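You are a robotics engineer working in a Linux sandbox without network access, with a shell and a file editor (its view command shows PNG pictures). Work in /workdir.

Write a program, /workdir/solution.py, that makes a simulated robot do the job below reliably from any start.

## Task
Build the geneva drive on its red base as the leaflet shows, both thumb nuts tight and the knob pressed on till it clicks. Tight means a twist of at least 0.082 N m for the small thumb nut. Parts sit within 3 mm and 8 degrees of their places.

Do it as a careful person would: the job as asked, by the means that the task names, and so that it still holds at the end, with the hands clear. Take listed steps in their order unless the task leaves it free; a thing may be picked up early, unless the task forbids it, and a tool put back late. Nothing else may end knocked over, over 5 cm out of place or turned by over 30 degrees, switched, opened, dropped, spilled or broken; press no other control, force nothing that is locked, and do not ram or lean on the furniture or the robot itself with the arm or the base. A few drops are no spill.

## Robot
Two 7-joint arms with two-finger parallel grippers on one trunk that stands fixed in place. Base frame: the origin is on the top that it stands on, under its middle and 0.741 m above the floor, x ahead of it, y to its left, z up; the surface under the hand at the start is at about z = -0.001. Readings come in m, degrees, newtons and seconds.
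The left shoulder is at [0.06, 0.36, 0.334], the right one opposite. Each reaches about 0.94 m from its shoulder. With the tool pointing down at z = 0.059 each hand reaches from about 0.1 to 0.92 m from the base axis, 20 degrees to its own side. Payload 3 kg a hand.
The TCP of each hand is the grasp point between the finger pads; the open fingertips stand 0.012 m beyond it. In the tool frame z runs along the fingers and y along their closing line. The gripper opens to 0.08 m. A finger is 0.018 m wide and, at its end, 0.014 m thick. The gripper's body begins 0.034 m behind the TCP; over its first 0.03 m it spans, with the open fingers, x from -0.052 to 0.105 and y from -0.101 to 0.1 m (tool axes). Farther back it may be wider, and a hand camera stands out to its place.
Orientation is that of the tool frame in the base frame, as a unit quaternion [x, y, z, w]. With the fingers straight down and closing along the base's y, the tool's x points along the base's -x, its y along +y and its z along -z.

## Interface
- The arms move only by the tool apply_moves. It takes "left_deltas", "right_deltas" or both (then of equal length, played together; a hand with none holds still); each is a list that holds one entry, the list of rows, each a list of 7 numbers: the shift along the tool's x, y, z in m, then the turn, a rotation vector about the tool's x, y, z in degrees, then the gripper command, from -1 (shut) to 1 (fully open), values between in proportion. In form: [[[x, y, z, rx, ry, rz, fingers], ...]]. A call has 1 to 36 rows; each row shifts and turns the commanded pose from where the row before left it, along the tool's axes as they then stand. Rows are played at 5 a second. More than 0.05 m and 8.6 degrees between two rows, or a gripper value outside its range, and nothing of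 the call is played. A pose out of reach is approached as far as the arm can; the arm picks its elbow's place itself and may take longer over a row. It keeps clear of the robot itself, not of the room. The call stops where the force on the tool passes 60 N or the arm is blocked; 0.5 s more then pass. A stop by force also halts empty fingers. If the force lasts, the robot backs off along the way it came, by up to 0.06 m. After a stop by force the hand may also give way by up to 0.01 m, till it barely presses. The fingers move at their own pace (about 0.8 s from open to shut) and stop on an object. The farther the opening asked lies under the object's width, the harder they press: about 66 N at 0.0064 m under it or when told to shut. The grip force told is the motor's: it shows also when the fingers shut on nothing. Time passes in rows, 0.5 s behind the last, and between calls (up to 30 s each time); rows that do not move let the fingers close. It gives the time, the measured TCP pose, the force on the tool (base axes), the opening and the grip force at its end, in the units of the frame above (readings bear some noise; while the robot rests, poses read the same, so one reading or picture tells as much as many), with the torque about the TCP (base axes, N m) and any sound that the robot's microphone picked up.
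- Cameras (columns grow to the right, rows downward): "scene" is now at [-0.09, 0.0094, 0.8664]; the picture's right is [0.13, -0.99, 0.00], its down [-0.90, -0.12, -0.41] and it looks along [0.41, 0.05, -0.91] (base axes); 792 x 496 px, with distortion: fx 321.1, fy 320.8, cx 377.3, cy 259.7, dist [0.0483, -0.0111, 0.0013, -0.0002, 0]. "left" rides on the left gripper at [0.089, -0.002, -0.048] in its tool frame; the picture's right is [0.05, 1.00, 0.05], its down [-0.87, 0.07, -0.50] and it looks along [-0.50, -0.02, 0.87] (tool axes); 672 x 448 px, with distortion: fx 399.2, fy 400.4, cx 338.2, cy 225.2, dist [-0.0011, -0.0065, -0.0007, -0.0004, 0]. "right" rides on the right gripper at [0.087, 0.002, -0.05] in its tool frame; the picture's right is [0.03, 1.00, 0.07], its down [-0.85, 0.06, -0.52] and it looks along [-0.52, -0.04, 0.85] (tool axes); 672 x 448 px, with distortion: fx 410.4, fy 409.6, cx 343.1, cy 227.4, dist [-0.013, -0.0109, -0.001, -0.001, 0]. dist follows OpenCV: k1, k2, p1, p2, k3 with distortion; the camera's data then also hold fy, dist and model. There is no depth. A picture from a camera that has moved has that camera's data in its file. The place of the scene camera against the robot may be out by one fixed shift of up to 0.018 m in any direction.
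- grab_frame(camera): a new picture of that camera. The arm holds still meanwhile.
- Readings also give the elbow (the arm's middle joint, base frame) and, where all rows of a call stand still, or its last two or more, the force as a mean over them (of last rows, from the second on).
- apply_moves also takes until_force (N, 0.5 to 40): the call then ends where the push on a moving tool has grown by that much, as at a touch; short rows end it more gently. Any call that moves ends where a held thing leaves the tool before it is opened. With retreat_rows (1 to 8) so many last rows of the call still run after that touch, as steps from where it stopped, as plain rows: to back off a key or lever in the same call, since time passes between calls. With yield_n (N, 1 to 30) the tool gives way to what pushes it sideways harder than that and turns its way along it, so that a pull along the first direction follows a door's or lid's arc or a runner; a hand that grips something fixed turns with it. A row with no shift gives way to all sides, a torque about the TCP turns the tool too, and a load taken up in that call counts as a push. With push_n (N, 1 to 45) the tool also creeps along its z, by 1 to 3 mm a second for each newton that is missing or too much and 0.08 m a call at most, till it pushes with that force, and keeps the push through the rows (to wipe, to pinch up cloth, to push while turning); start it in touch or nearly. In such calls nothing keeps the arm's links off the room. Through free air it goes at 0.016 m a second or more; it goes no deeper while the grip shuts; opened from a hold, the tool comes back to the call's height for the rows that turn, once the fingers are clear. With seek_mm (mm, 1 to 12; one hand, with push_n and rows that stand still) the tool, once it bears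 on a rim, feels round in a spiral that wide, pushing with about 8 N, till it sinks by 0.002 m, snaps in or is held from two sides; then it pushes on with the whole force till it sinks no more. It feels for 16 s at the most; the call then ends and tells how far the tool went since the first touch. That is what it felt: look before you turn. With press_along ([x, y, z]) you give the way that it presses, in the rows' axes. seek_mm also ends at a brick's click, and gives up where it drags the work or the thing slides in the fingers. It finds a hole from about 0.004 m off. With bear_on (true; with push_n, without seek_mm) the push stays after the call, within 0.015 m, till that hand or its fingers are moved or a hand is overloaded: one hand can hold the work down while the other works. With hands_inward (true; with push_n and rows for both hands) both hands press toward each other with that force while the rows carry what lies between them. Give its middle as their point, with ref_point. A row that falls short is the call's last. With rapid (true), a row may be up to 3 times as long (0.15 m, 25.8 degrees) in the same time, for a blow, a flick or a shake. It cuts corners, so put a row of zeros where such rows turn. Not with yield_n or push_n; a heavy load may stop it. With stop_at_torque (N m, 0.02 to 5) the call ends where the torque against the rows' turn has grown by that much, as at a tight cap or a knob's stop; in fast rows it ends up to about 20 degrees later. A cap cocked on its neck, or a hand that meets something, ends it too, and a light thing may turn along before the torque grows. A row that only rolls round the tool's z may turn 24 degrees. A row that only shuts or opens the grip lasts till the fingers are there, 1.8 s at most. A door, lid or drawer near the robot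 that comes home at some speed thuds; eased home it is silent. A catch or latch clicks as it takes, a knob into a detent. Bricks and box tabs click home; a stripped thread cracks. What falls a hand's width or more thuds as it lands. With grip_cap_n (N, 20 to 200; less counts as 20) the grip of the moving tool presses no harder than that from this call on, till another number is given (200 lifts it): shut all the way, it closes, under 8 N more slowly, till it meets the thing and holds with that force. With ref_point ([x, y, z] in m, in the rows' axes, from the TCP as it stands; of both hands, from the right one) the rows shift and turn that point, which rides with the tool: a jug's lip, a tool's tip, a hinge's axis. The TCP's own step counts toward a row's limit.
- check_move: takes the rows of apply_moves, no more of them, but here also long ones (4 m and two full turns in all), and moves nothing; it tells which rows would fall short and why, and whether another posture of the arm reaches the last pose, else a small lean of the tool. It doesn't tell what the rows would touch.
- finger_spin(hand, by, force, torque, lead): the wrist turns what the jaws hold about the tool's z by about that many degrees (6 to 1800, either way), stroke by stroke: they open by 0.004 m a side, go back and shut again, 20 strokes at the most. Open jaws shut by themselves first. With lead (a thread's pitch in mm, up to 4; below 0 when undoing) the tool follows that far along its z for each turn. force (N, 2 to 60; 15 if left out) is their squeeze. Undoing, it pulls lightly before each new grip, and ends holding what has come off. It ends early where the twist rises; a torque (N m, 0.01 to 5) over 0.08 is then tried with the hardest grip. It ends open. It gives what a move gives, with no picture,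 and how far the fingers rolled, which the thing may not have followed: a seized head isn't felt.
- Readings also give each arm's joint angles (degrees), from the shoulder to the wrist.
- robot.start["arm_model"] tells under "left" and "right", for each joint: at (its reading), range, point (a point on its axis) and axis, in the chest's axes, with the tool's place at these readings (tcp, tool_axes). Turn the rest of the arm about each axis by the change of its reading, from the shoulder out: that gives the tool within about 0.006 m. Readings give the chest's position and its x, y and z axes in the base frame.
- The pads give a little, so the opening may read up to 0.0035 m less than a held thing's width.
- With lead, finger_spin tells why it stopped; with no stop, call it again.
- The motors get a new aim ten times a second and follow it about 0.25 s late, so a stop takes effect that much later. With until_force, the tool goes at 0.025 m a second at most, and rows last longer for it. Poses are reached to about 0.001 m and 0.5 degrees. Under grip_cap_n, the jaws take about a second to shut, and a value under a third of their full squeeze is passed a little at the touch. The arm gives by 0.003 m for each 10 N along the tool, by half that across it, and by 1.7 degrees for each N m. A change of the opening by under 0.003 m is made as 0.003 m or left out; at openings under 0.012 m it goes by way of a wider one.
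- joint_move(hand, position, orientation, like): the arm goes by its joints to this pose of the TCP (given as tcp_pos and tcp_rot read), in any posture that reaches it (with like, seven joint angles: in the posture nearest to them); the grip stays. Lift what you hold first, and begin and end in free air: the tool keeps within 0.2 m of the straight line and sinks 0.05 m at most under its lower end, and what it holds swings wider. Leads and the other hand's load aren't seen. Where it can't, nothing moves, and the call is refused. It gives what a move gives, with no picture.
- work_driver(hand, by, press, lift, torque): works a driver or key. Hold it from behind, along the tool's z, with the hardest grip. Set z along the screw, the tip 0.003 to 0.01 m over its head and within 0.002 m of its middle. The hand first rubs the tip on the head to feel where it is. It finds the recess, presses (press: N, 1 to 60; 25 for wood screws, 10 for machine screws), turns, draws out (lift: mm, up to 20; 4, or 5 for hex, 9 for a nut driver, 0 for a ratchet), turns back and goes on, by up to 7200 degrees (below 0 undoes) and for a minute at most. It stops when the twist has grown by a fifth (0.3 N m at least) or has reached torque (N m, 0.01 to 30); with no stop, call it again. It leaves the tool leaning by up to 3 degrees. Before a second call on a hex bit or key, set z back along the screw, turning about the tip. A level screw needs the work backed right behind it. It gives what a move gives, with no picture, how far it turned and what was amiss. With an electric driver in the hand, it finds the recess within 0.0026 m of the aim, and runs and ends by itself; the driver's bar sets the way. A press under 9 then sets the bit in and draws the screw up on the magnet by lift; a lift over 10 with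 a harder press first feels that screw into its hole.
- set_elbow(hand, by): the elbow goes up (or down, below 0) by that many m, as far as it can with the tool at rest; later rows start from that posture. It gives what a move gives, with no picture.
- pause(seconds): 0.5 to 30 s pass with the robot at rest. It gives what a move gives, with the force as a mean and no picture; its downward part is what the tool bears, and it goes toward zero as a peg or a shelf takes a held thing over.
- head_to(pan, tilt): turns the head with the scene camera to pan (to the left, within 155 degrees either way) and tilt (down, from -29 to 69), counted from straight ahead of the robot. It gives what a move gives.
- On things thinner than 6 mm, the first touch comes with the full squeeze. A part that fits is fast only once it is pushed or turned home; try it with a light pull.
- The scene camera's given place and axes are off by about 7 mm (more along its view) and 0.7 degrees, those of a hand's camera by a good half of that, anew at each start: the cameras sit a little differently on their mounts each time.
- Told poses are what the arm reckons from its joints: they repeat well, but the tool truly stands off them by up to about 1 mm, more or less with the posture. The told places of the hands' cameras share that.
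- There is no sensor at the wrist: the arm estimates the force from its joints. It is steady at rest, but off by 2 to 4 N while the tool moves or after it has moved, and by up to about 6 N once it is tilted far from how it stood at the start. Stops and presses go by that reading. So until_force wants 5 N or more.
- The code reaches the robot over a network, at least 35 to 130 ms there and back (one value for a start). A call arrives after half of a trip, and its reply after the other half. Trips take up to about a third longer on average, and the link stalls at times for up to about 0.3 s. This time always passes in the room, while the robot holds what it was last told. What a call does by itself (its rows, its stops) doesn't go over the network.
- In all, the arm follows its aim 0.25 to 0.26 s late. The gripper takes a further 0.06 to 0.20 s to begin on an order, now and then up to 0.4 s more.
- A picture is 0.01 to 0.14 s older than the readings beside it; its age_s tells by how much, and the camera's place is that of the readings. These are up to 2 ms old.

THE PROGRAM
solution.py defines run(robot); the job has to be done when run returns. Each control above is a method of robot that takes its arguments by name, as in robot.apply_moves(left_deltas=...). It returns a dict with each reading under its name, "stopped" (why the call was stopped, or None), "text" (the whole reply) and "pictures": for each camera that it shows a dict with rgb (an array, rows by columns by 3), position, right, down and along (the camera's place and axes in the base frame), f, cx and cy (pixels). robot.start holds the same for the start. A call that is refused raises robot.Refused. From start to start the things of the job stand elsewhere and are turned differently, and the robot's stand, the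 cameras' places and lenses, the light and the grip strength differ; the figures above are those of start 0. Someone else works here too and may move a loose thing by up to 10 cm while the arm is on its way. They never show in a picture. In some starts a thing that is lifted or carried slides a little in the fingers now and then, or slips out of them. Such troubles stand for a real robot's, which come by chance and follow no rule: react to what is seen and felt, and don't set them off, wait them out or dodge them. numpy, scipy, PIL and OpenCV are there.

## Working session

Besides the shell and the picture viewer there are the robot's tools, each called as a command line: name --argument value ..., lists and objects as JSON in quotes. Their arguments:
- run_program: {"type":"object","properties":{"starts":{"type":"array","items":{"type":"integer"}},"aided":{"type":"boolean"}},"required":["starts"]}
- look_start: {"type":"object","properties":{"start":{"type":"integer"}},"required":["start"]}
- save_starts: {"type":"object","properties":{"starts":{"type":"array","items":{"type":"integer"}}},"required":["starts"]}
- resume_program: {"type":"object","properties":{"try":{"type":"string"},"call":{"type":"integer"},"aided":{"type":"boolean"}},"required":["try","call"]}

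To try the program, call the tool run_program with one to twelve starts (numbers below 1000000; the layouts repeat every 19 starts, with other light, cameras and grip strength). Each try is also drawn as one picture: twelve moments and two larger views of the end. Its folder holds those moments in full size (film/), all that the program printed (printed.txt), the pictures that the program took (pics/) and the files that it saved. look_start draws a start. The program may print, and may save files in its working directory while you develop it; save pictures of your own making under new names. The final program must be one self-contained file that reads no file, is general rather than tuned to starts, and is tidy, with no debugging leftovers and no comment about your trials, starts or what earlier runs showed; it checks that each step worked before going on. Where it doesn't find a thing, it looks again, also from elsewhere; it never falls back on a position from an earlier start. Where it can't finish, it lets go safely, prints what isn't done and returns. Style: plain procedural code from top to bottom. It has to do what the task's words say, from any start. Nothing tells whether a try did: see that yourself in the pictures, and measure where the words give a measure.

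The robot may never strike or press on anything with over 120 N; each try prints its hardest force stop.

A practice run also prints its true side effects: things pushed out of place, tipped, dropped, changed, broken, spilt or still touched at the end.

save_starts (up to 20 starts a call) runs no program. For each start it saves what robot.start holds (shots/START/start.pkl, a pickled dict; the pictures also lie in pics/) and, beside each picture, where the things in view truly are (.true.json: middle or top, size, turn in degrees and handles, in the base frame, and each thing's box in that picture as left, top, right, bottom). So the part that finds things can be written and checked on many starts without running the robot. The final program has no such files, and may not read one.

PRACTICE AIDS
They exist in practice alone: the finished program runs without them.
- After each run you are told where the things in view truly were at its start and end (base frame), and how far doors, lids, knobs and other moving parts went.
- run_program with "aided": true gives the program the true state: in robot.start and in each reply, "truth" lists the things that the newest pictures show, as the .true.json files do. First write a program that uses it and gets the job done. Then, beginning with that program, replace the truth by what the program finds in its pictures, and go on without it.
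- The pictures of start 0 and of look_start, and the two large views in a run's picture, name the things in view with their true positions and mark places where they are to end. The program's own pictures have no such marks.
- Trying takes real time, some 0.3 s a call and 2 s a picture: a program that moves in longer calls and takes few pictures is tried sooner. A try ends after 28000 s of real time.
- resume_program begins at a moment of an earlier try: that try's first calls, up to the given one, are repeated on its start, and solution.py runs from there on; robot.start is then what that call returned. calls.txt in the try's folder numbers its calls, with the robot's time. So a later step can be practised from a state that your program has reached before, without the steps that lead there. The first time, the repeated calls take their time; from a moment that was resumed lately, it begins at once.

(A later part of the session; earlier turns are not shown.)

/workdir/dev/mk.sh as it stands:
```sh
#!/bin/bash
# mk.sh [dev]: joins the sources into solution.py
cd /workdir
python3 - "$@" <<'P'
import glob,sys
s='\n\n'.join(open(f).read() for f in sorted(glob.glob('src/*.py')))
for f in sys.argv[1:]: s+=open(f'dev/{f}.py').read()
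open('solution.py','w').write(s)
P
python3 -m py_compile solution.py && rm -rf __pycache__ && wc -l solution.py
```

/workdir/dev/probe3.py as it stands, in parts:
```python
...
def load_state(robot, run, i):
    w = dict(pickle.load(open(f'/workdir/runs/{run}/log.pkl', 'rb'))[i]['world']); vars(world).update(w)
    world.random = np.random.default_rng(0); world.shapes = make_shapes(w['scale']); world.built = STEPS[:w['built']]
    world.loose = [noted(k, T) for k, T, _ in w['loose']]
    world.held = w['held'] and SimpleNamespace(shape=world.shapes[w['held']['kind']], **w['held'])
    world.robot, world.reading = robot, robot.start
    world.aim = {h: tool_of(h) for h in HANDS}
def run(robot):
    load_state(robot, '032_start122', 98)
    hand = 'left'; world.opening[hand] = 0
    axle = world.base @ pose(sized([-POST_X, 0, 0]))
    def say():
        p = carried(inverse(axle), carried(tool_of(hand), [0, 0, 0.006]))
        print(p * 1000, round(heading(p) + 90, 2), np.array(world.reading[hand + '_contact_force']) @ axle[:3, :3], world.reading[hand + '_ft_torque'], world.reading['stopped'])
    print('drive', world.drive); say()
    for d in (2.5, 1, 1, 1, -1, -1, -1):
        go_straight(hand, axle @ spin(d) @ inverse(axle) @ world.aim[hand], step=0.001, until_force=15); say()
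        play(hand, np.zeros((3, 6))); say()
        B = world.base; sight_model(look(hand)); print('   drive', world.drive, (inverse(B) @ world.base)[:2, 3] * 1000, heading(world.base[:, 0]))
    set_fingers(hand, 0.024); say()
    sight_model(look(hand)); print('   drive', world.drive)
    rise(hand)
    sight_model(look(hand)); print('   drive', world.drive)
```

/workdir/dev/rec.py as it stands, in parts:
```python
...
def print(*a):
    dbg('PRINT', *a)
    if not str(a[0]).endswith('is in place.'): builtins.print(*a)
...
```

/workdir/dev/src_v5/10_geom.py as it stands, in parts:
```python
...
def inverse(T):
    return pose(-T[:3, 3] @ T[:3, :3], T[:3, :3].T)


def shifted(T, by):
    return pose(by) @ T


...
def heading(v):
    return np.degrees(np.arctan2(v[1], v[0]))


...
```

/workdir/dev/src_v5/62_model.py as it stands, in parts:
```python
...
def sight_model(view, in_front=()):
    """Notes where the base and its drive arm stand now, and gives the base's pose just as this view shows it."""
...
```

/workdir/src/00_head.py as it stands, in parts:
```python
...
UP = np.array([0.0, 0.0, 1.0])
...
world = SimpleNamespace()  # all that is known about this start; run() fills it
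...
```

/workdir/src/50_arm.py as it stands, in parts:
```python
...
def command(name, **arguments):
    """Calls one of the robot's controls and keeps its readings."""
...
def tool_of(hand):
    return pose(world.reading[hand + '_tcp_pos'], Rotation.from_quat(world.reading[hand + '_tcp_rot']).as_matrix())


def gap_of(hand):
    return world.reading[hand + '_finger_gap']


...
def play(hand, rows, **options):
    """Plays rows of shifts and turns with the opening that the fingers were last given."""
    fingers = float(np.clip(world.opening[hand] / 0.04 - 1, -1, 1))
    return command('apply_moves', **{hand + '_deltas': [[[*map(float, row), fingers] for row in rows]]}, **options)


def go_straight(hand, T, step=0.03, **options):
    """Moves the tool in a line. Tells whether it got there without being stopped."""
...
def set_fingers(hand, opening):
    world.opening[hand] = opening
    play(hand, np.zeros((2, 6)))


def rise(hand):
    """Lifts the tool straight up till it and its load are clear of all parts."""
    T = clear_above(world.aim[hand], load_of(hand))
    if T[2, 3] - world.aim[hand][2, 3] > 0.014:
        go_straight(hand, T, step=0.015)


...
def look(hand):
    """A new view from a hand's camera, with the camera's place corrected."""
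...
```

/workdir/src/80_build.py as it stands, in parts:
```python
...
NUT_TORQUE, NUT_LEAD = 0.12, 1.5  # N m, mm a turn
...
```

```bash
cd /workdir && sed -n 362,371p runs/035_start219/calls.txt; python3 - <<'E'
s=open('/workdir/dev/probe3.py').read()
s=s[:s.index('def run(')]+'''def run(robot):
    load_state(robot, '035_start219', 69)
    hand = 'left'; world.held = None
    end = tool_of(hand); end[:3, 3] = [0.2121, 0.009, 0.0683]
    for by, force in [(150, 7)] * 4 + [(8, 15)]:
        r = command('finger_spin', hand=hand, by=by, force=force, torque=NUT_TORQUE, lead=NUT_LEAD)
        world.aim[hand], world.opening[hand] = tool_of(hand), gap_of(hand)
        print(r['time'], by, force, r['stopped'], r.get('fingers rolled'), r['left_ft_torque'], r['left_finger_gap'])
        go_straight(hand, end)
        with suppress(Trouble): sight_model(look(hand))
        print('   base', heading(world.base[:, 0]))
    rise(hand)
'''
open('/workdir/dev/probe4.py','w').write(s)
E
dev/mk.sh probe4
```

```text
362 846.0 s apply_moves
363 854.7 s finger_spin
364 859.7 s apply_moves
365 868.7 s finger_spin
366 873.6 s apply_moves
367 882.7 s finger_spin
368 887.7 s apply_moves
369 903.9 s finger_spin
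370 905.3 s apply_moves
371 905.4 s grab_frame
2026 solution.py
```

resume_program --try "035_start219" --call 366

```text
start 219: the program ran to its end; ended at 953 s after 16 calls; force stops 0; side effects: none; picture: runs/036_start219/film.png
truly, at the start (base frame, m): model base middle [0.245, -0.003, 0.033], turned 173.0 degrees; short collar middle [0.374, 0.224, 0.013], turned -85.0 degrees; tall collar middle [0.209, 0.229, 0.019], turned -80.0 degrees; drive arm middle [0.234, 0.415, 0.022], turned -58.0 degrees; drive pin middle [0.272, 0.166, 0.008], turned -156.0 degrees; lock cam middle [0.318, 0.294, 0.018], turned 66.0 degrees; star wheel middle [0.223, -0.17, 0.017], turned -20.0 degrees; blue crank middle [0.191, -0.285, 0.012], turned -107.0 degrees; small thumb nut middle [0.388, -0.155, 0.016], turned 58.0 degrees; small thumb nut middle [0.332, -0.295, 0.016], turned 72.0 degrees; crank knob middle [0.252, -0.276, 0.016], turned -163.0 degrees; geneva drive leaflet middle [0.563, 0.009, 0.128], turned -89.0 degrees; cam board middle [0.312, 0.296, 0.002], turned -90.0 degrees; star board middle [0.309, -0.245, 0.002], turned -88.0 degrees
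truly, at the end (base frame, m): model base middle [0.236, -0.015, 0.033], turned 134.0 degrees; tall collar middle [0.213, 0.009, 0.02], turned 24.0 degrees; drive arm middle [0.25, -0.047, 0.04], turned -136.0 degrees; drive pin middle [0.225, -0.071, 0.035], turned 155.0 degrees; lock cam middle [0.263, -0.034, 0.041], turned -136.0 degrees; star wheel middle [0.213, 0.009, 0.041], turned -136.0 degrees; blue crank middle [0.272, -0.025, 0.061], turned -136.0 degrees; small thumb nut middle [0.213, 0.009, 0.06], turned 42.0 degrees; small thumb nut middle [0.259, -0.038, 0.07], turned 22.0 degrees; crank knob middle [0.252, -0.276, 0.016], turned -163.0 degrees; star board middle [0.309, -0.245, 0.002], turned -88.0 degrees; cam board middle [0.313, 0.296, 0.002], turned -90.0 degrees; geneva drive leaflet middle [0.563, 0.009, 0.128], turned -89.0 degrees
882.7 150 7 None 150.0 [0.0, -0.27, -0.12] 0.038
   base 165.71059570398677
904.1 150 7 the twist at the wrist rose to the torque asked for 71.0 [-0.02, -0.23, -0.03] 0.038
   base 151.04752176758265
920.0 150 7 the twist at the wrist rose to the torque asked for 3.0 [-0.11, -0.28, -0.26] 0.0385
   base 147.27705232527623
934.3 150 7 the twist at the wrist rose to the torque asked for 2.0 [-0.03, -0.35, -0.15] 0.0385
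   base 141.3455924057698
949.5 8 15 the twist at the wrist rose to the torque asked for 0.0 [0.07, -0.22, -0.05] 0.038
   base 134.15510592170583
```

```bash
cd /workdir && python3 - <<'E'
s=open('/workdir/dev/probe3.py').read()
s=s[:s.index('def run(')]+'''def run(robot):
    load_state(robot, '035_start219', 69)
    hand = 'left'; world.held = None; world.opening[hand] = 0.038
    def roll(by, n, **kw):
        out = []
        for i in range(n):
            r = play(hand, [[0, 0, 0, 0, 0, by / 2]] * 2 + [[0] * 6] * 3, **kw)
            out.append((r['left_ft_torque'][2], r['left_contact_force'][2]))
        print('roll', by, kw, 'gap', r['left_finger_gap'], 'Tz', [o[0] for o in out], 'Fz', [o[1] for o in out], round(heading(tool_of(hand)[:, 0]), 1), r['stopped'], r.get('heard'))
    roll(3, 5); roll(-3, 5); roll(3, 3)
    set_fingers(hand, 0)
    roll(2, 7)
    roll(0, 1, push_n=15)
    roll(2, 8, push_n=15)
    set_fingers(hand, 0.038)
    roll(2, 3)
    world.aim[hand] = tool_of(hand)
    rise(hand)
'''
open('/workdir/dev/probe4.py','w').write(s)
E
dev/mk.sh probe4
```

```text
2032 solution.py
```

resume_program --try "035_start219" --call 369

```text
start 219: the program ran to its end; ended at 959 s after 35 calls; force stops 0; side effects: none; picture: runs/037_start219/film.png
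truly, at the start (base frame, m): model base middle [0.245, -0.003, 0.033], turned 173.0 degrees; short collar middle [0.374, 0.224, 0.013], turned -85.0 degrees; tall collar middle [0.209, 0.229, 0.019], turned -80.0 degrees; drive arm middle [0.234, 0.415, 0.022], turned -58.0 degrees; drive pin middle [0.272, 0.166, 0.008], turned -156.0 degrees; lock cam middle [0.318, 0.294, 0.018], turned 66.0 degrees; star wheel middle [0.223, -0.17, 0.017], turned -20.0 degrees; blue crank middle [0.191, -0.285, 0.012], turned -107.0 degrees; small thumb nut middle [0.388, -0.155, 0.016], turned 58.0 degrees; small thumb nut middle [0.332, -0.295, 0.016], turned 72.0 degrees; crank knob middle [0.252, -0.276, 0.016], turned -163.0 degrees; geneva drive leaflet middle [0.563, 0.009, 0.128], turned -89.0 degrees; cam board middle [0.312, 0.296, 0.002], turned -90.0 degrees; star board middle [0.309, -0.245, 0.002], turned -88.0 degrees
truly, at the end (base frame, m): model base middle [0.23, -0.02, 0.033], turned 123.0 degrees; tall collar middle [0.212, 0.007, 0.02], turned 13.0 degrees; drive arm middle [0.238, -0.054, 0.04], turned -146.0 degrees; drive pin middle [0.21, -0.073, 0.035], turned 145.0 degrees; lock cam middle [0.253, -0.044, 0.041], turned -146.0 degrees; star wheel middle [0.212, 0.007, 0.041], turned -146.0 degrees; blue crank middle [0.265, -0.036, 0.061], turned -146.0 degrees; small thumb nut middle [0.212, 0.008, 0.06], turned 30.0 degrees; small thumb nut middle [0.248, -0.047, 0.07], turned 12.0 degrees; crank knob middle [0.252, -0.276, 0.016], turned -163.0 degrees; star board middle [0.309, -0.245, 0.002], turned -88.0 degrees; cam board middle [0.313, 0.296, 0.002], turned -90.0 degrees; geneva drive leaflet middle [0.563, 0.009, 0.128], turned -89.0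 degrees
roll 3 {} gap 0.038 Tz [-0.12, -0.13, -0.18, -0.14, -0.13] Fz [-0.2, -0.1, -0.6, 0.3, -1.4] 60.5 None None
roll -3 {} gap 0.038 Tz [-0.19, -0.23, -0.17, -0.21, -0.17] Fz [0.2, 0.2, -1.1, 0.4, 0.5] 75.5 None None
roll 3 {} gap 0.038 Tz [-0.1, -0.12, -0.09] Fz [0.1, -0.7, 1.3] 66.5 None None
roll 2 {} gap 0.0236 Tz [-0.08, 0.04, 0.01, -0.08, 0.1, 0.07, 0.1] Fz [0.4, 1.0, -0.9, -0.8, 0.5, -0.2, -0.3] 53.2 None None
roll 0 {'push_n': 15} gap 0.0236 Tz [0.1] Fz [14.7] 53.0 None None
roll 2 {'push_n': 15} gap 0.0236 Tz [0.2, 0.15, 0.12, 0.15, 0.17, 0.38, 0.29, 0.3] Fz [14.8, 13.9, 17.8, 14.0, 13.6, 15.2, 15.1, 19.1] 37.2 None None
roll 2 {} gap 0.0377 Tz [-0.16, -0.06, -0.12] Fz [2.0, 0.3, 1.6] 30.6 None None
```

```bash
cd /workdir && sed -n 339,342p runs/035_start219/calls.txt; python3 - <<'E'
s=open('/workdir/dev/probe3.py').read()
s=s[:s.index('def run(')]+'''def run(robot):
    load_state(robot, '035_start219', 69)
    hand = 'left'; world.held = None; world.opening[hand] = 0
    end = tool_of(hand); height = end[2, 3] - 0.0683; end[2, 3] = 0.0683
    def twist(pace, n, push, limit):
        a = tool_of(hand); t0 = world.reading['left_ft_torque'][2]
        r = play(hand, [[0] * 6] * 2 + [[0, 0, 0, 0, 0, pace]] * n, push_n=push, stop_at_torque=limit)
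        print(r['time'], 'rolled', round(heading((inverse(a) @ tool_of(hand))[:, 0])), a[:3, 3] * 1000, tool_of(hand)[:3, 3] * 1000, r['left_contact_force'], t0, r['left_ft_torque'][2], str(r['stopped'])[:100], r.get('heard'))
        return r['stopped']
    stops = 0
    for i in range(24):
        stops = stops + 1 if twist(1 if stops else 4, 34, 12, 0.2) else 0
        play(hand, [[0, 0, -0.003, 0, 0, 0]])
        set_fingers(hand, 0.034)
        world.aim[hand] = tool_of(hand); height = max(0, height - 0.0007)
        go_straight(hand, shifted(end, height * UP))
        if stops:
            with suppress(Trouble): sight_model(look(hand))
            print('   base', heading(world.base[:, 0]))
        set_fingers(hand, 0)
        if stops == 2: break
    for k in range(6): twist(1, 3, 45, 3)
    play(hand, [[0, 0, -0.013, 0, 0, 0]])
    set_fingers(hand, 0.038)
    world.aim[hand] = tool_of(hand)
    rise(hand)
'''
open('/workdir/dev/probe4.py','w').write(s)
E
dev/mk.sh probe4
```

```text
339 692.6 s apply_moves
340 694.6 s apply_moves
341 702.1 s finger_spin
342 707.0 s apply_moves
2040 solution.py
```

resume_program --try "035_start219" --call 340

```text
start 219: the program ran to its end; ended at 772 s after 36 calls; force stops 0; side effects: none; picture: runs/038_start219/film.png
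truly, at the start (base frame, m): model base middle [0.245, -0.003, 0.033], turned 173.0 degrees; short collar middle [0.374, 0.224, 0.013], turned -85.0 degrees; tall collar middle [0.209, 0.229, 0.019], turned -80.0 degrees; drive arm middle [0.234, 0.415, 0.022], turned -58.0 degrees; drive pin middle [0.272, 0.166, 0.008], turned -156.0 degrees; lock cam middle [0.318, 0.294, 0.018], turned 66.0 degrees; star wheel middle [0.223, -0.17, 0.017], turned -20.0 degrees; blue crank middle [0.191, -0.285, 0.012], turned -107.0 degrees; small thumb nut middle [0.388, -0.155, 0.016], turned 58.0 degrees; small thumb nut middle [0.332, -0.295, 0.016], turned 72.0 degrees; crank knob middle [0.252, -0.276, 0.016], turned -163.0 degrees; geneva drive leaflet middle [0.563, 0.009, 0.128], turned -89.0 degrees; cam board middle [0.312, 0.296, 0.002], turned -90.0 degrees; star board middle [0.309, -0.245, 0.002], turned -88.0 degrees
truly, at the end (base frame, m): model base middle [0.246, -0.002, 0.033], turned 165.0 degrees; tall collar middle [0.214, 0.007, 0.02], turned 55.0 degrees; drive arm middle [0.275, -0.022, 0.04], turned -105.0 degrees; drive pin middle [0.266, -0.055, 0.035], turned -174.0 degrees; lock cam middle [0.279, -0.005, 0.041], turned -105.0 degrees; star wheel middle [0.214, 0.007, 0.041], turned -105.0 degrees; blue crank middle [0.283, 0.009, 0.061], turned -105.0 degrees; small thumb nut middle [0.214, 0.007, 0.065], turned -28.0 degrees; small thumb nut middle [0.278, -0.01, 0.07], turned 53.0 degrees; crank knob middle [0.252, -0.276, 0.016], turned -163.0 degrees; star board middle [0.309, -0.245, 0.002], turned -88.0 degrees; cam board middle [0.313, 0.296, 0.002], turned -90.0 degrees; geneva drive leaflet middle [0.563, 0.009, 0.128], turned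 -89.0 degrees
702.5 rolled 136 [212.2   9.5  75.6] [212.1   7.9  75.4] [-2.8, 1.6, 9.9] -0.06 -0.11 None None
717.9 rolled 136 [212.2   9.   74.9] [213.4   7.9  74.5] [0.1, 0.1, 9.0] 0.0 -0.1 None None
733.6 rolled 136 [212.3   9.6  74.7] [213.1   7.7  74.3] [-0.5, -1.3, 15.3] -0.02 -0.16 None None
744.5 rolled 19 [211.1  10.9  73.8] [211.8  10.5  73.9] [-2.0, 2.2, -0.2] -0.21 -0.07 stopped in row 8 (left hand): the torque grew by the amount asked; the commanded pose is now the mea None
   base 165.4652561967847
753.6 rolled 13 [212.4   9.5  75.8] [212.7   8.5  75.7] [-1.8, 1.9, 0.1] -0.13 0.0 stopped in row 16 (left hand): the torque grew by the amount asked; the commanded pose is now the me None
   base 165.5529739347165
760.1 rolled 3 [212.5   8.9  75.3] [214.1   5.9  75.3] [-4.4, 7.6, 44.4] -0.16 -0.09 None None
761.7 rolled 3 [214.1   5.9  75.3] [214.2   5.8  75.3] [-3.1, 8.0, 47.8] -0.09 -0.02 None None
763.3 rolled 3 [214.2   5.8  75.3] [214.3   5.8  75.2] [-3.0, 6.9, 45.7] -0.02 -0.05 None None
764.8 rolled 3 [214.3   5.8  75.2] [214.3   5.8  75.2] [-1.5, 8.6, 45.2] -0.05 -0.24 None None
766.4 rolled 3 [214.3   5.8  75.2] [214.3   5.8  75.2] [-0.9, 6.7, 46.0] -0.24 -0.13 None None
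768.0 rolled 3 [214.3   5.8  75.2] [214.4   5.7  75.2] [-4.0, 7.0, 47.0] -0.13 -0.16 None None
```

```bash
cd /workdir && ls src dev | head -120 && wc -l src/* && cat src/80_build.py
```

```text
dev:
a.png
b.png
c.png
cal9.pkl
crop.py
data9.py
ex1.py
ex2.py
ex3.py
ex4.py
ex5.py
ex6.py
ex6a.py
ex6b.py
ex6c.py
ex7.py
fits.pkl
kin.py
l0.png
l1.png
l2.png
lib0.py
load.py
load2.py
m0.png
m1.png
m2.png
m3.png
m4.png
mk.sh
ortho.py
ortho2.py
p1.py
probe.py
probe2.py
probe3.py
probe4.py
rec.py
s1.py
s2.py
src_v1
src_v2
src_v3
src_v4
src_v5
sub.py
t1.py
t10.py
t11.py
t12.py
t13.py
t14.py
t15.py
t16.py
t17.py
t18.py
t19.py
t2.py
t20.py
t21.py
t22.py
t23.py
t24.py
t25.py
t26.py
t27.py
t28.py
t29.py
t3.py
t30.py
t31.py
t32.py
t33.py
t34.py
t35.py
t36.py
t37.py
t38.py
t39.py
t4.py
t40.py
t5.py
t50.py
t51.py
t52.py
t53.py
t54.py
t55.py
t56.py
t57.py
t6.py
t7.py
t8.py
t9.py
truth.py
v1.py
v2.py
v3.py
v4.py
v5.py

src:
00_head.py
10_geom.py
20_shapes.py
30_fit.py
40_room.py
50_arm.py
60_calib.py
62_model.py
65_find.py
70_grip.py
80_build.py
85_run.py
   26 src/00_head.py
  122 src/10_geom.py
  149 src/20_shapes.py
  125 src/30_fit.py
   85 src/40_room.py
  363 src/50_arm.py
  110 src/60_calib.py
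   61 src/62_model.py
  308 src/65_find.py
  241 src/70_grip.py
  276 src/80_build.py
  115 src/85_run.py
 1981 total
# ---------------------------------------------------------------- taking, carrying and letting go

NUT_TORQUE, NUT_LEAD = 0.12, 1.5  # N m, mm a turn
ARM_GIVE = 0.0003  # m for each newton
FASTENERS = ('nut', 'knob')
SEATED = 0.0025  # a part counts as seated up to this height over its seat


def take(part, pick):
    """Grips a part, after a last look at it from the hand that takes it."""
    hand, back = pick.hand, pose(-APPROACH * UP)
    go_to(hand, pick.posture)
    set_fingers(hand, pick.opening)
    if not go_straight(hand, pick.tool @ back, until_force=12):
        raise Trouble(f'the hand met something on its way to the {part.kind}')
    view = look(hand)
    view.others = fixed_things()
    T = refine(part.shape, part.pose, [view], freedom(0.0015, 0.0003, 0.3, 2), (8, 6, 4, 3, 2))
    if agreement(part.shape, T, [view]) < 0.2:
        raise Trouble(f'the {part.kind} is no longer where it was')
    tool = T @ inverse(part.pose) @ pick.tool
    go_straight(hand, tool @ back)
    go_straight(hand, tool, step=0.004, until_force=10)
    off = carried(inverse(tool_of(hand)), tool[:3, 3])
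    if length(off) > 0.003:
        world.failed_postures[hand].append(joints_of(hand))
        raise Trouble(f'the fingers do not get round the {part.kind}')
    set_fingers(hand, 0)
    if abs(gap_of(hand) - pick.width) > 0.003 + 0.1 * pick.width:
        set_fingers(hand, pick.opening)
        raise Trouble(f'the fingers did not catch the {part.kind}')
    pick.pose = shifted(pick.pose, off * [1, 0, 1])
    world.held = pick
    forget(part)


def sight_held(view):
    """Measures how the part sits in the fingers, where it may have slid, swung or turned. Tells whether it shows."""
    held, across = world.held, view.tool[:3, 1]
    level = unit(np.cross(across, UP))
    pads = pose(carried(view.tool, 0.006 * UP), np.stack([level, across, np.cross(level, across)], 1))

    def best_fit(starts, spreads, reaches):
        fits = [refine(held.shape, start, [view], spreads, reaches, pads) for start in starts]
        return max(((T, agreement(held.shape, T, [view])) for T in fits), key=lambda fit: fit[1])

    before, slightly = view.tool @ held.pose, (0.0007, 0.0005, 0.0004, 0.005, 0.01, 0.04)
    T, share = best_fit([before], slightly, (6, 4, 3, 2, 2))
    sway = min(1 + 2000 * abs(carried(inverse(pads) @ before, held.shape.middle)[0]), 10)
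    starts = [shifted(pads @ pose(R=turn(1, swing)) @ inverse(pads) @ before, -sag * UP)
              for swing in (0, -sway, sway) for sag in (0, 0.004)]
    slid = best_fit(starts, (0.001, 0.0005, 0.003, 0.01, 0.01 * sway, 0.06), (14, 10, 7, 5, 3, 2, 2))
    T, share = slid if slid[1] > 1.2 * share + 0.04 else (T, share)
    if LOOKS[held.kind][3]:
        spun = best_fit([T @ spin(yaw) for yaw in (-10, -7, -4, 4, 7, 10)], slightly, (4, 3, 2, 2))
        T, share = spun if spun[1] > share + 0.02 else (T, share)
    held.pose = inverse(view.tool) @ T
    return share > 0.15


def tool_for(T):
    """The tool pose that brings the held part to T."""
    return T @ inverse(world.held.pose)


def height_over(T):
    return tool_of(world.held.hand)[2, 3] - tool_for(T)[2, 3]


def let_go():
    held, world.held = world.held, None
    set_fingers(held.hand, max(held.width + 0.007, 0.0125))
    rise(held.hand)


def set_down(placing):
    """Lays the held part down at a free place."""
    held, goal = world.held, placing.goal
    go_to(held.hand, placing.posture)
    sight_held(look(held.hand))
    go_straight(held.hand, shifted(tool_for(goal.pose), 0.015 * UP), until_force=12)
    go_straight(held.hand, shifted(tool_for(goal.pose), -0.0015 * UP), step=0.002, until_force=7)
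    let_go()
    world.loose.append(noted(held.kind, goal.rest))


def put_aside():
    """Lays down what is held: at a free place, upright or as it lay, or else back where it was."""
    held = world.held
    before = held.tool @ held.pose
    found = (placings(held, resting_goals(held.shape, STANDING), obstacles())
             or placings(held, resting_goals(held.shape, [before[:3, :3]]), obstacles())
             or [SimpleNamespace(posture=held.posture, goal=SimpleNamespace(pose=before, rest=before))])
    set_down(found[0])


# ---------------------------------------------------------------- mounting a part

def line_up(step, goal):
    """Holds the part just over what it goes on and gives its seat as the same picture shows it."""
    held = world.held
    seat = seat_of(step, world.base, world.drive) @ spin(goal.yaw)
    if not go_straight(held.hand, shifted(tool_for(seat), (goal.depth + 0.012) * UP), until_force=12):
        raise Trouble(f'the {held.kind} met something on its way to its place')
    view = look(held.hand)
    if not sight_held(view):
        raise Trouble(f'the {held.kind} is not seen in the fingers')
    base = sight_model(view, [(held.shape, view.tool @ held.pose)])
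    seat = seat_of(step, base, world.drive) @ spin(goal.yaw)
    if step.kind in HOSTS:
        host = seat_of(HOSTS[step.kind], base, world.drive)
        seen = refine(world.shapes[HOSTS[step.kind].kind], host, [view], freedom(0.0005, 0.0002, swing=1))
        seat[:3, 3] = carried(seen @ inverse(host), seat[:3, 3])
    go_straight(held.hand, shifted(tool_for(seat), (goal.depth + 0.004) * UP), step=0.002, until_force=12)
    return seat


def press(force, **options):
    """Pushes the held part straight down."""
    hand = world.held.hand
    play(hand, np.zeros((10, 6)), push_n=force, press_along=(-tool_of(hand)[2, :3]).tolist(), **options)
    world.aim[hand] = tool_of(hand)


def lift_by(height):
    hand = world.held.hand
    go_straight(hand, shifted(world.aim[hand], height * UP), step=0.004)


def lower(goal, seat):
    """Lowers the held part onto its seat and tells whether it got there.

    On a rim it feels for the hole. Where it sticks, a flat part is turned a little and a round one is rocked.
    """
    held = world.held
    short = min(goal.slide, least_height(held, tool_for(seat), goal.slide, obstacles()))
    axis = {0: held.pose[1, :3], 90: UP, 360: 2 * UP}[LOOKS[held.kind][3]]
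    for wiggle, force in ((0, 7), (0, 15), (1, 11), (-1, 11), (2, 11), (-2, 11), (3, 11), (-3, 11)):
        seated = tool_for(seat @ nudge(np.r_[0, 0, 0, np.radians(wiggle) * axis]))
        if wiggle:
            lift_by(0.003)
            go_straight(held.hand, shifted(seated, height_over(seat) * UP))
        go_straight(held.hand, shifted(seated, (short or -0.002) * UP),
                    step=0.001 if held.kind in HOSTS else 0.002, until_force=force)
        if height_over(seat) > max(goal.depth - 0.005, short + 0.0015):
            press(8, seek_mm=2 if held.kind in HOSTS else 4)
            if height_over(seat) > goal.depth - 0.005:
                return False
            seat = shifted(seat, (tool_of(held.hand) - seated)[:3, 3] * [1, 1, 0])
        if height_over(seat) < short + 0.002:
            return True
    return False


def straighten(step):
    """Turns the drive, by the held part, to where the leaflet shows it. A camera that looks down checks it."""
    held, axle = world.held, world.base @ pose(sized([-POST_X, 0, 0]))
    part = inverse(axle) @ world.aim[held.hand] @ held.pose
    world.drive = wrapped(heading(part[:, 3 if step.kind in HOSTS else 0]) - 90, 180)
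    for _ in range(4):
        if abs(world.drive) < 1:
            return
        back = axle @ spin(-world.drive) @ inverse(axle)
        go_straight(held.hand, back @ world.aim[held.hand], step=0.001, until_force=15)
        world.drive = 0.0
        view = look(held.hand)
        if angle_between(view.pose[:3, 2], -UP) < 36:
            with suppress(Trouble):
                sight_model(view, [(held.shape, view.tool @ held.pose)])


def drive_turn():
    """How far the drive stands turned from its place, as seen from above."""
    view = view_of(carried(world.base, sized([-POST_X, 0, 40])), 0.2, (30, 15))
    if view:
        sight_model(view)
    return abs(world.drive)


def set_on_thread(goal, seat):
    """Sets the held nut on the top of its post."""
    held = world.held
    if angle_between(held.pose[:3, 2], -UP) > 4 or length(held.pose[:2, 3]) > 0.002:
        raise Trouble('the nut sits askew in the fingers')
    go_straight(held.hand, tool_for(seat), step=0.001, until_force=6)
    return height_over(seat) < goal.depth + 0.004


def screw_tight(step):
    """Spins the held nut down its post, stroke by stroke. Tells whether it came tight."""
    hand, height = world.held.hand, height_over(seat_of(step, world.base, world.drive))
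    end = shifted(world.aim[hand], -height * UP)
    world.held = None
    for _ in range(30):
        reply = command('finger_spin', hand=hand, by=SPIN_STROKE, force=15, torque=NUT_TORQUE, lead=NUT_LEAD)
        world.aim[hand], world.opening[hand] = tool_of(hand), gap_of(hand)
        height = max(0, height - 1.2 * NUT_LEAD * MM * SPIN_STROKE / 360)
        strayed = length((tool_of(hand) - end)[:2, 3]) > 0.005
        if reply['stopped'] or strayed or not go_straight(hand, shifted(end, height * UP)):
            break
    rise(hand)
    return 'torque asked for' in reply['text']


def click_home():
    """Presses the held knob harder and harder, then eases off. Tells whether it has clicked."""
    for force in (12, 18, 25, 33, 44):
        if not world.heard:
            press(force)
    lift_by(ARM_GIVE * (world.reading[world.held.hand + '_contact_force'][2] - 1))
    return world.heard


def finish(step):
    """Fastens the held part, if it is a nut or the knob, and lets it go."""
    if step.kind == 'nut':
        world.fastened = screw_tight(step)
        return
    if step.kind == 'knob':
        world.fastened = click_home()
    if step.driven:
        straighten(step)
    let_go()


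def mount(step, placing):
    """Brings the held part to its place and leaves it there."""
    goal = placing.goal
    go_to(world.held.hand, placing.posture)
    world.heard = False
    for _ in range(3):
        seat = line_up(step, goal)
        if (set_on_thread if step.kind == 'nut' else lower)(goal, seat):
            finish(step)
            return
        lift_by(goal.depth + 0.008 - height_over(seat))
    raise Trouble(f'the {step.kind} does not go onto its seat')


def fasten_again(step, part):
    """Grips a nut or the knob where it sits on its post and fastens it."""
    plan = plan_step(part, step, obstacles(), regrips=0)
    if plan is None:
        raise Trouble(f'no hand gets to the {step.kind} on its post')
    pick, placing = plan
    pick.tool, pick.posture = pose(part.pose[:3, 3], placing.goal.pose[:3, :3]) @ inverse(pick.pose), placing.posture
    take(part, pick)
    finish(step)


def on_post(step, view):
    """A step's part, with its height over the seat, if the view shows it on what it goes on; else None."""
    shape = world.shapes[step.kind]
    base = sight_model(view, [(shape, seat_of(step, world.base, world.drive))])
    seat = seat_of(step, base, world.drive)
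    spreads = freedom(0.001 if step.kind in HOSTS else 0.0004, 0.002, 1, 3)
    fits = [refine(shape, shifted(seat, height * UP) @ spin(yaw), [view], spreads, (8, 6, 4, 3, 2))
            for height in np.arange(0, sized(step.entry - step.seat[2] + 2), 0.005)
            for yaw in ((0, -9, 9) if LOOKS[step.kind][3] else (0,))]
    part = max((as_part(step.kind, T, [view]) for T in fits), key=lambda part: part.weight)
    part.height = part.pose[2, 3] - seat[2, 3]
    return part if part.share > (0.32 if part.height < SEATED else 0.42) else None


def look_at_place(step, hand):
    """A step's part on its post as this hand sees it or, failing that, as it shows from other sides; or None."""
    middle = carried(seat_of(step, world.base, world.drive), world.shapes[step.kind].middle)
    view = look(hand)
    usable = in_sight(view, middle[None])[0] and length(view.pose[:3, 3] - middle) < 0.25 and view.pose[2, 2] < -0.6
    part = on_post(step, view) if usable else None
    for _ in range(2):
        if part and part.height < SEATED:
            break
        view = view_of(middle, 0.19, (-10, 5, 20), unlike=view)
        part = (view and on_post(step, view)) or part
    return part
```

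```bash
cd /workdir && cat src/85_run.py src/00_head.py src/62_model.py; cat dev/mk.sh
```

```text
# ---------------------------------------------------------------- the job

def begin(robot):
    """Sets up what is known before anything has moved."""
    vars(world).clear()
    world.robot, world.reading, world.random = robot, robot.start, np.random.default_rng(0)
    world.table, world.drive, world.built, world.loose = 0.0, 0.0, [], []
    world.held, world.last_seen, world.base_lost, world.heard = None, None, False, False
    world.base, world.scale, world.shapes = pose(), 1.0, make_shapes(1.0)
    world.aim = {hand: tool_of(hand) for hand in HANDS}
    world.opening = {hand: gap_of(hand) for hand in HANDS}
    world.mount = {hand: inverse(tool_of(hand)) @ make_view(robot.start['pictures'][hand]).told for hand in HANDS}
    world.mount_error = {hand: np.eye(4) for hand in HANDS}
    world.failed_postures = {hand: [] for hand in HANDS}
    read_room(make_view(robot.start['pictures']['scene']))
    world.parked = {hand: parking_postures(hand)[0] for hand in HANDS}


def get_bearings():
    """Takes the arms out of the scene camera's view, finds the room and the base, and looks over both boards."""
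    for pan in (None, 0, 15, -15):
        try:
            for hand in HANDS:
                park(hand)
            if pan is not None:
                command('head_to', pan=pan, tilt=64)
            if not read_room(make_view(world.robot.grab_frame(camera='scene')['pictures']['scene'])):
                raise Trouble('the scene camera does not show the base, both boards and the leaflet')
            rough = world.base[:3, 3]
            measure_base()
            break
        except Trouble as trouble:
            print(trouble)
    else:
        raise Trouble('the work is not found')
    correction = world.base[:3, 3] - rough
    world.leaflet = shifted(world.leaflet, correction) @ pose([-0.008, 0, 0])
    world.walls = [(normal, distance + min(0, normal @ correction)) for normal, distance in world.walls]
    world.boards = [shifted(board, correction) for board in world.boards]
    for board in sorted(world.boards, key=lambda board: board[1, 3]):
        survey(board[:3, 3])


def recover():
    """Gets the hands clear and empty, and finds the base again if it has moved."""
    for hand in HANDS:
        rise(hand)
    if world.held:
        put_aside()
    if world.base_lost:
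        find_base(world.random.choice(HANDS))
        world.base_lost = False


def fetch(step, part):
    """Takes a part and mounts it. If it cannot be mounted as it lies, it is only laid down in a better way."""
    plan = plan_step(part, step, obstacles(part)) or plan_rescue(part, obstacles(part))
    if plan is None:
        forget(part)
        raise Trouble(f'no hand can take the {step.kind} as it lies')
    pick, placing = plan
    take(part, pick)
    if placing.goal.rest is None:
        world.mounting_hand = pick.hand
        mount(step, placing)
    else:
        set_down(placing)


def do_step(step):
    """Works on one step till its part is seen on its seat and, if it is a nut or the knob, is fastened."""
    world.mounting_hand, world.fastened = None, step.kind not in FASTENERS
    searches = 2
    for attempt in range(16):
        try:
            recover()
            placed = world.mounting_hand and look_at_place(step, world.mounting_hand)
            fixed = placed and placed.height < SEATED and world.fastened
            if fixed and (step is not STEPS[-1] or drive_turn() < 1.2 + 0.2 * attempt):
                world.built.append(step)
                print(f'The {step.kind} is in place.')
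                return
            part = placed or locate(step.kind)
            if placed and step.kind in FASTENERS:
                fasten_again(step, part)
            elif part:
                fetch(step, part)
            else:
                searches -= 1
                print(f'the {step.kind} is not found')
        except Trouble as trouble:
            print(trouble)
        if not searches:
            break
    raise Trouble(f'the {step.kind} could not be mounted')


def run(robot):
    begin(robot)
    try:
        get_bearings()
        for step in STEPS:
            do_step(step)
        print('The geneva drive is built.')
    except Trouble as trouble:
        print(f'Stopped: {trouble}. Not mounted:', ', '.join(step.kind for step in STEPS[len(world.built):]))
    for _ in range(3):
        try:
            world.base_lost = False
            recover()
            for hand in HANDS:
                park(hand)
            return
        except Trouble as trouble:
            print(trouble)
"""Builds the geneva drive on its red base, in the order of the leaflet.

Lengths are in metres and angles in degrees unless a name says otherwise.
A pose is a 4 x 4 matrix in the base frame.
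"""
from contextlib import suppress
from types import SimpleNamespace

import cv2
import numpy as np
from scipy import ndimage
from scipy.spatial.transform import Rotation

HANDS = ('left', 'right')
UP = np.array([0.0, 0.0, 1.0])
MM = 0.001

world = SimpleNamespace()  # all that is known about this start; run() fills it


class Trouble(Exception):
    """A step did not work."""


class Slipped(Trouble):
    """The part that was held has left the fingers."""
# ---------------------------------------------------------------- the model as far as it is built

# The leaflet's steps in their order: the part, its seat on the base (mm), its turn there, the height at which
# it first meets what it goes on, and whether it goes round with the drive arm.
STEPS = [SimpleNamespace(kind=kind, seat=np.array(seat), yaw=yaw, entry=entry, driven=driven)
         for kind, seat, yaw, entry, driven in (
             ('short collar', (-POST_X, 0, 14), 0, TALL_POST, False),
             ('tall collar', (POST_X, 0, 14), 0, SHORT_POST, False),
             ('drive arm', (-POST_X, 0, 26), 90, TALL_POST, True),
             ('drive pin', (-POST_X, 48, 27), 0, 36, True),
             ('lock cam', (-POST_X, 0, 36), 90, TALL_POST, True),
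             ('star wheel', (POST_X, 0, 37), 0, SHORT_POST, False),
             ('crank', (-POST_X, 0, 58), 90, TALL_POST, True),
             ('nut', (-POST_X, 0, 68.5), 0, TALL_POST, False),
             ('nut', (POST_X, 0, 57.5), 0, SHORT_POST, False),
             ('knob', (-POST_X, -42, 68), 0, 78, True))]
HOSTS = {'drive pin': STEPS[2], 'knob': STEPS[6]}


def sized(millimetres):
    """Metres, at this start's size of the parts."""
    return np.asarray(millimetres) * world.scale * MM


def seat_of(step, base, drive):
    """Pose of a step's part on a base whose drive arm is turned by so much from its place."""
    axle = pose(sized([-POST_X, 0, 0]))
    return base @ axle @ spin(drive * step.driven) @ inverse(axle) @ pose(sized(step.seat), turn(2, step.yaw))


def model_things(base, drive):
    """Shape and pose of the base and of all that is mounted on it."""
    return [(world.shapes['base'], base)] + [(world.shapes[step.kind], seat_of(step, base, drive)) for step in world.built]


def fixed_things():
    return model_things(world.base, world.drive) + [(world.shapes['board'], board) for board in world.boards]


def sight_model(view, in_front=()):
    """Notes where the base and its drive arm stand now, and gives the base's pose just as this view shows it."""

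    def place(numbers, _):
        view.others = model_things(world.base @ nudge(numbers), world.drive + np.degrees(numbers[6])) + list(in_front)
        return view.others[:1 + len(world.built)]

    best, most = None, 0.3
    for slide, swing, reaches in ((0.0015, 1, (8, 6, 4, 3, 2, 2)), (0.006, 4, (40, 30, 24, 16, 12, 8, 6, 4, 3, 2, 2))):
        numbers = adjust([view], place, np.r_[freedom(slide, 0.0006, 0.15, swing), 0.06 * swing], reaches)
        confirmed, expected = sum(support(shape, T, view) for shape, T in place(numbers, view))
        if confirmed > most * expected + 30:
            best, most = numbers, 1.1 * confirmed / expected
        if most > 0.6:
            break
    if best is None:
        world.base_lost = True
        raise Trouble('the model is not where it was')
    seen = place(best, view)[0][1]
    world.base = pose([*seen[:2, 3], world.table], turn(2, heading(seen[:, 0])))
    world.drive += np.degrees(best[6])
    return seen
#!/bin/bash
# mk.sh [dev]: joins the sources into solution.py
cd /workdir
python3 - "$@" <<'P'
import glob,sys
s='\n\n'.join(open(f).read() for f in sorted(glob.glob('src/*.py')))
for f in sys.argv[1:]: s+=open(f'dev/{f}.py').read()
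open('solution.py','w').write(s)
P
python3 -m py_compile solution.py && rm -rf __pycache__ && wc -l solution.py
```

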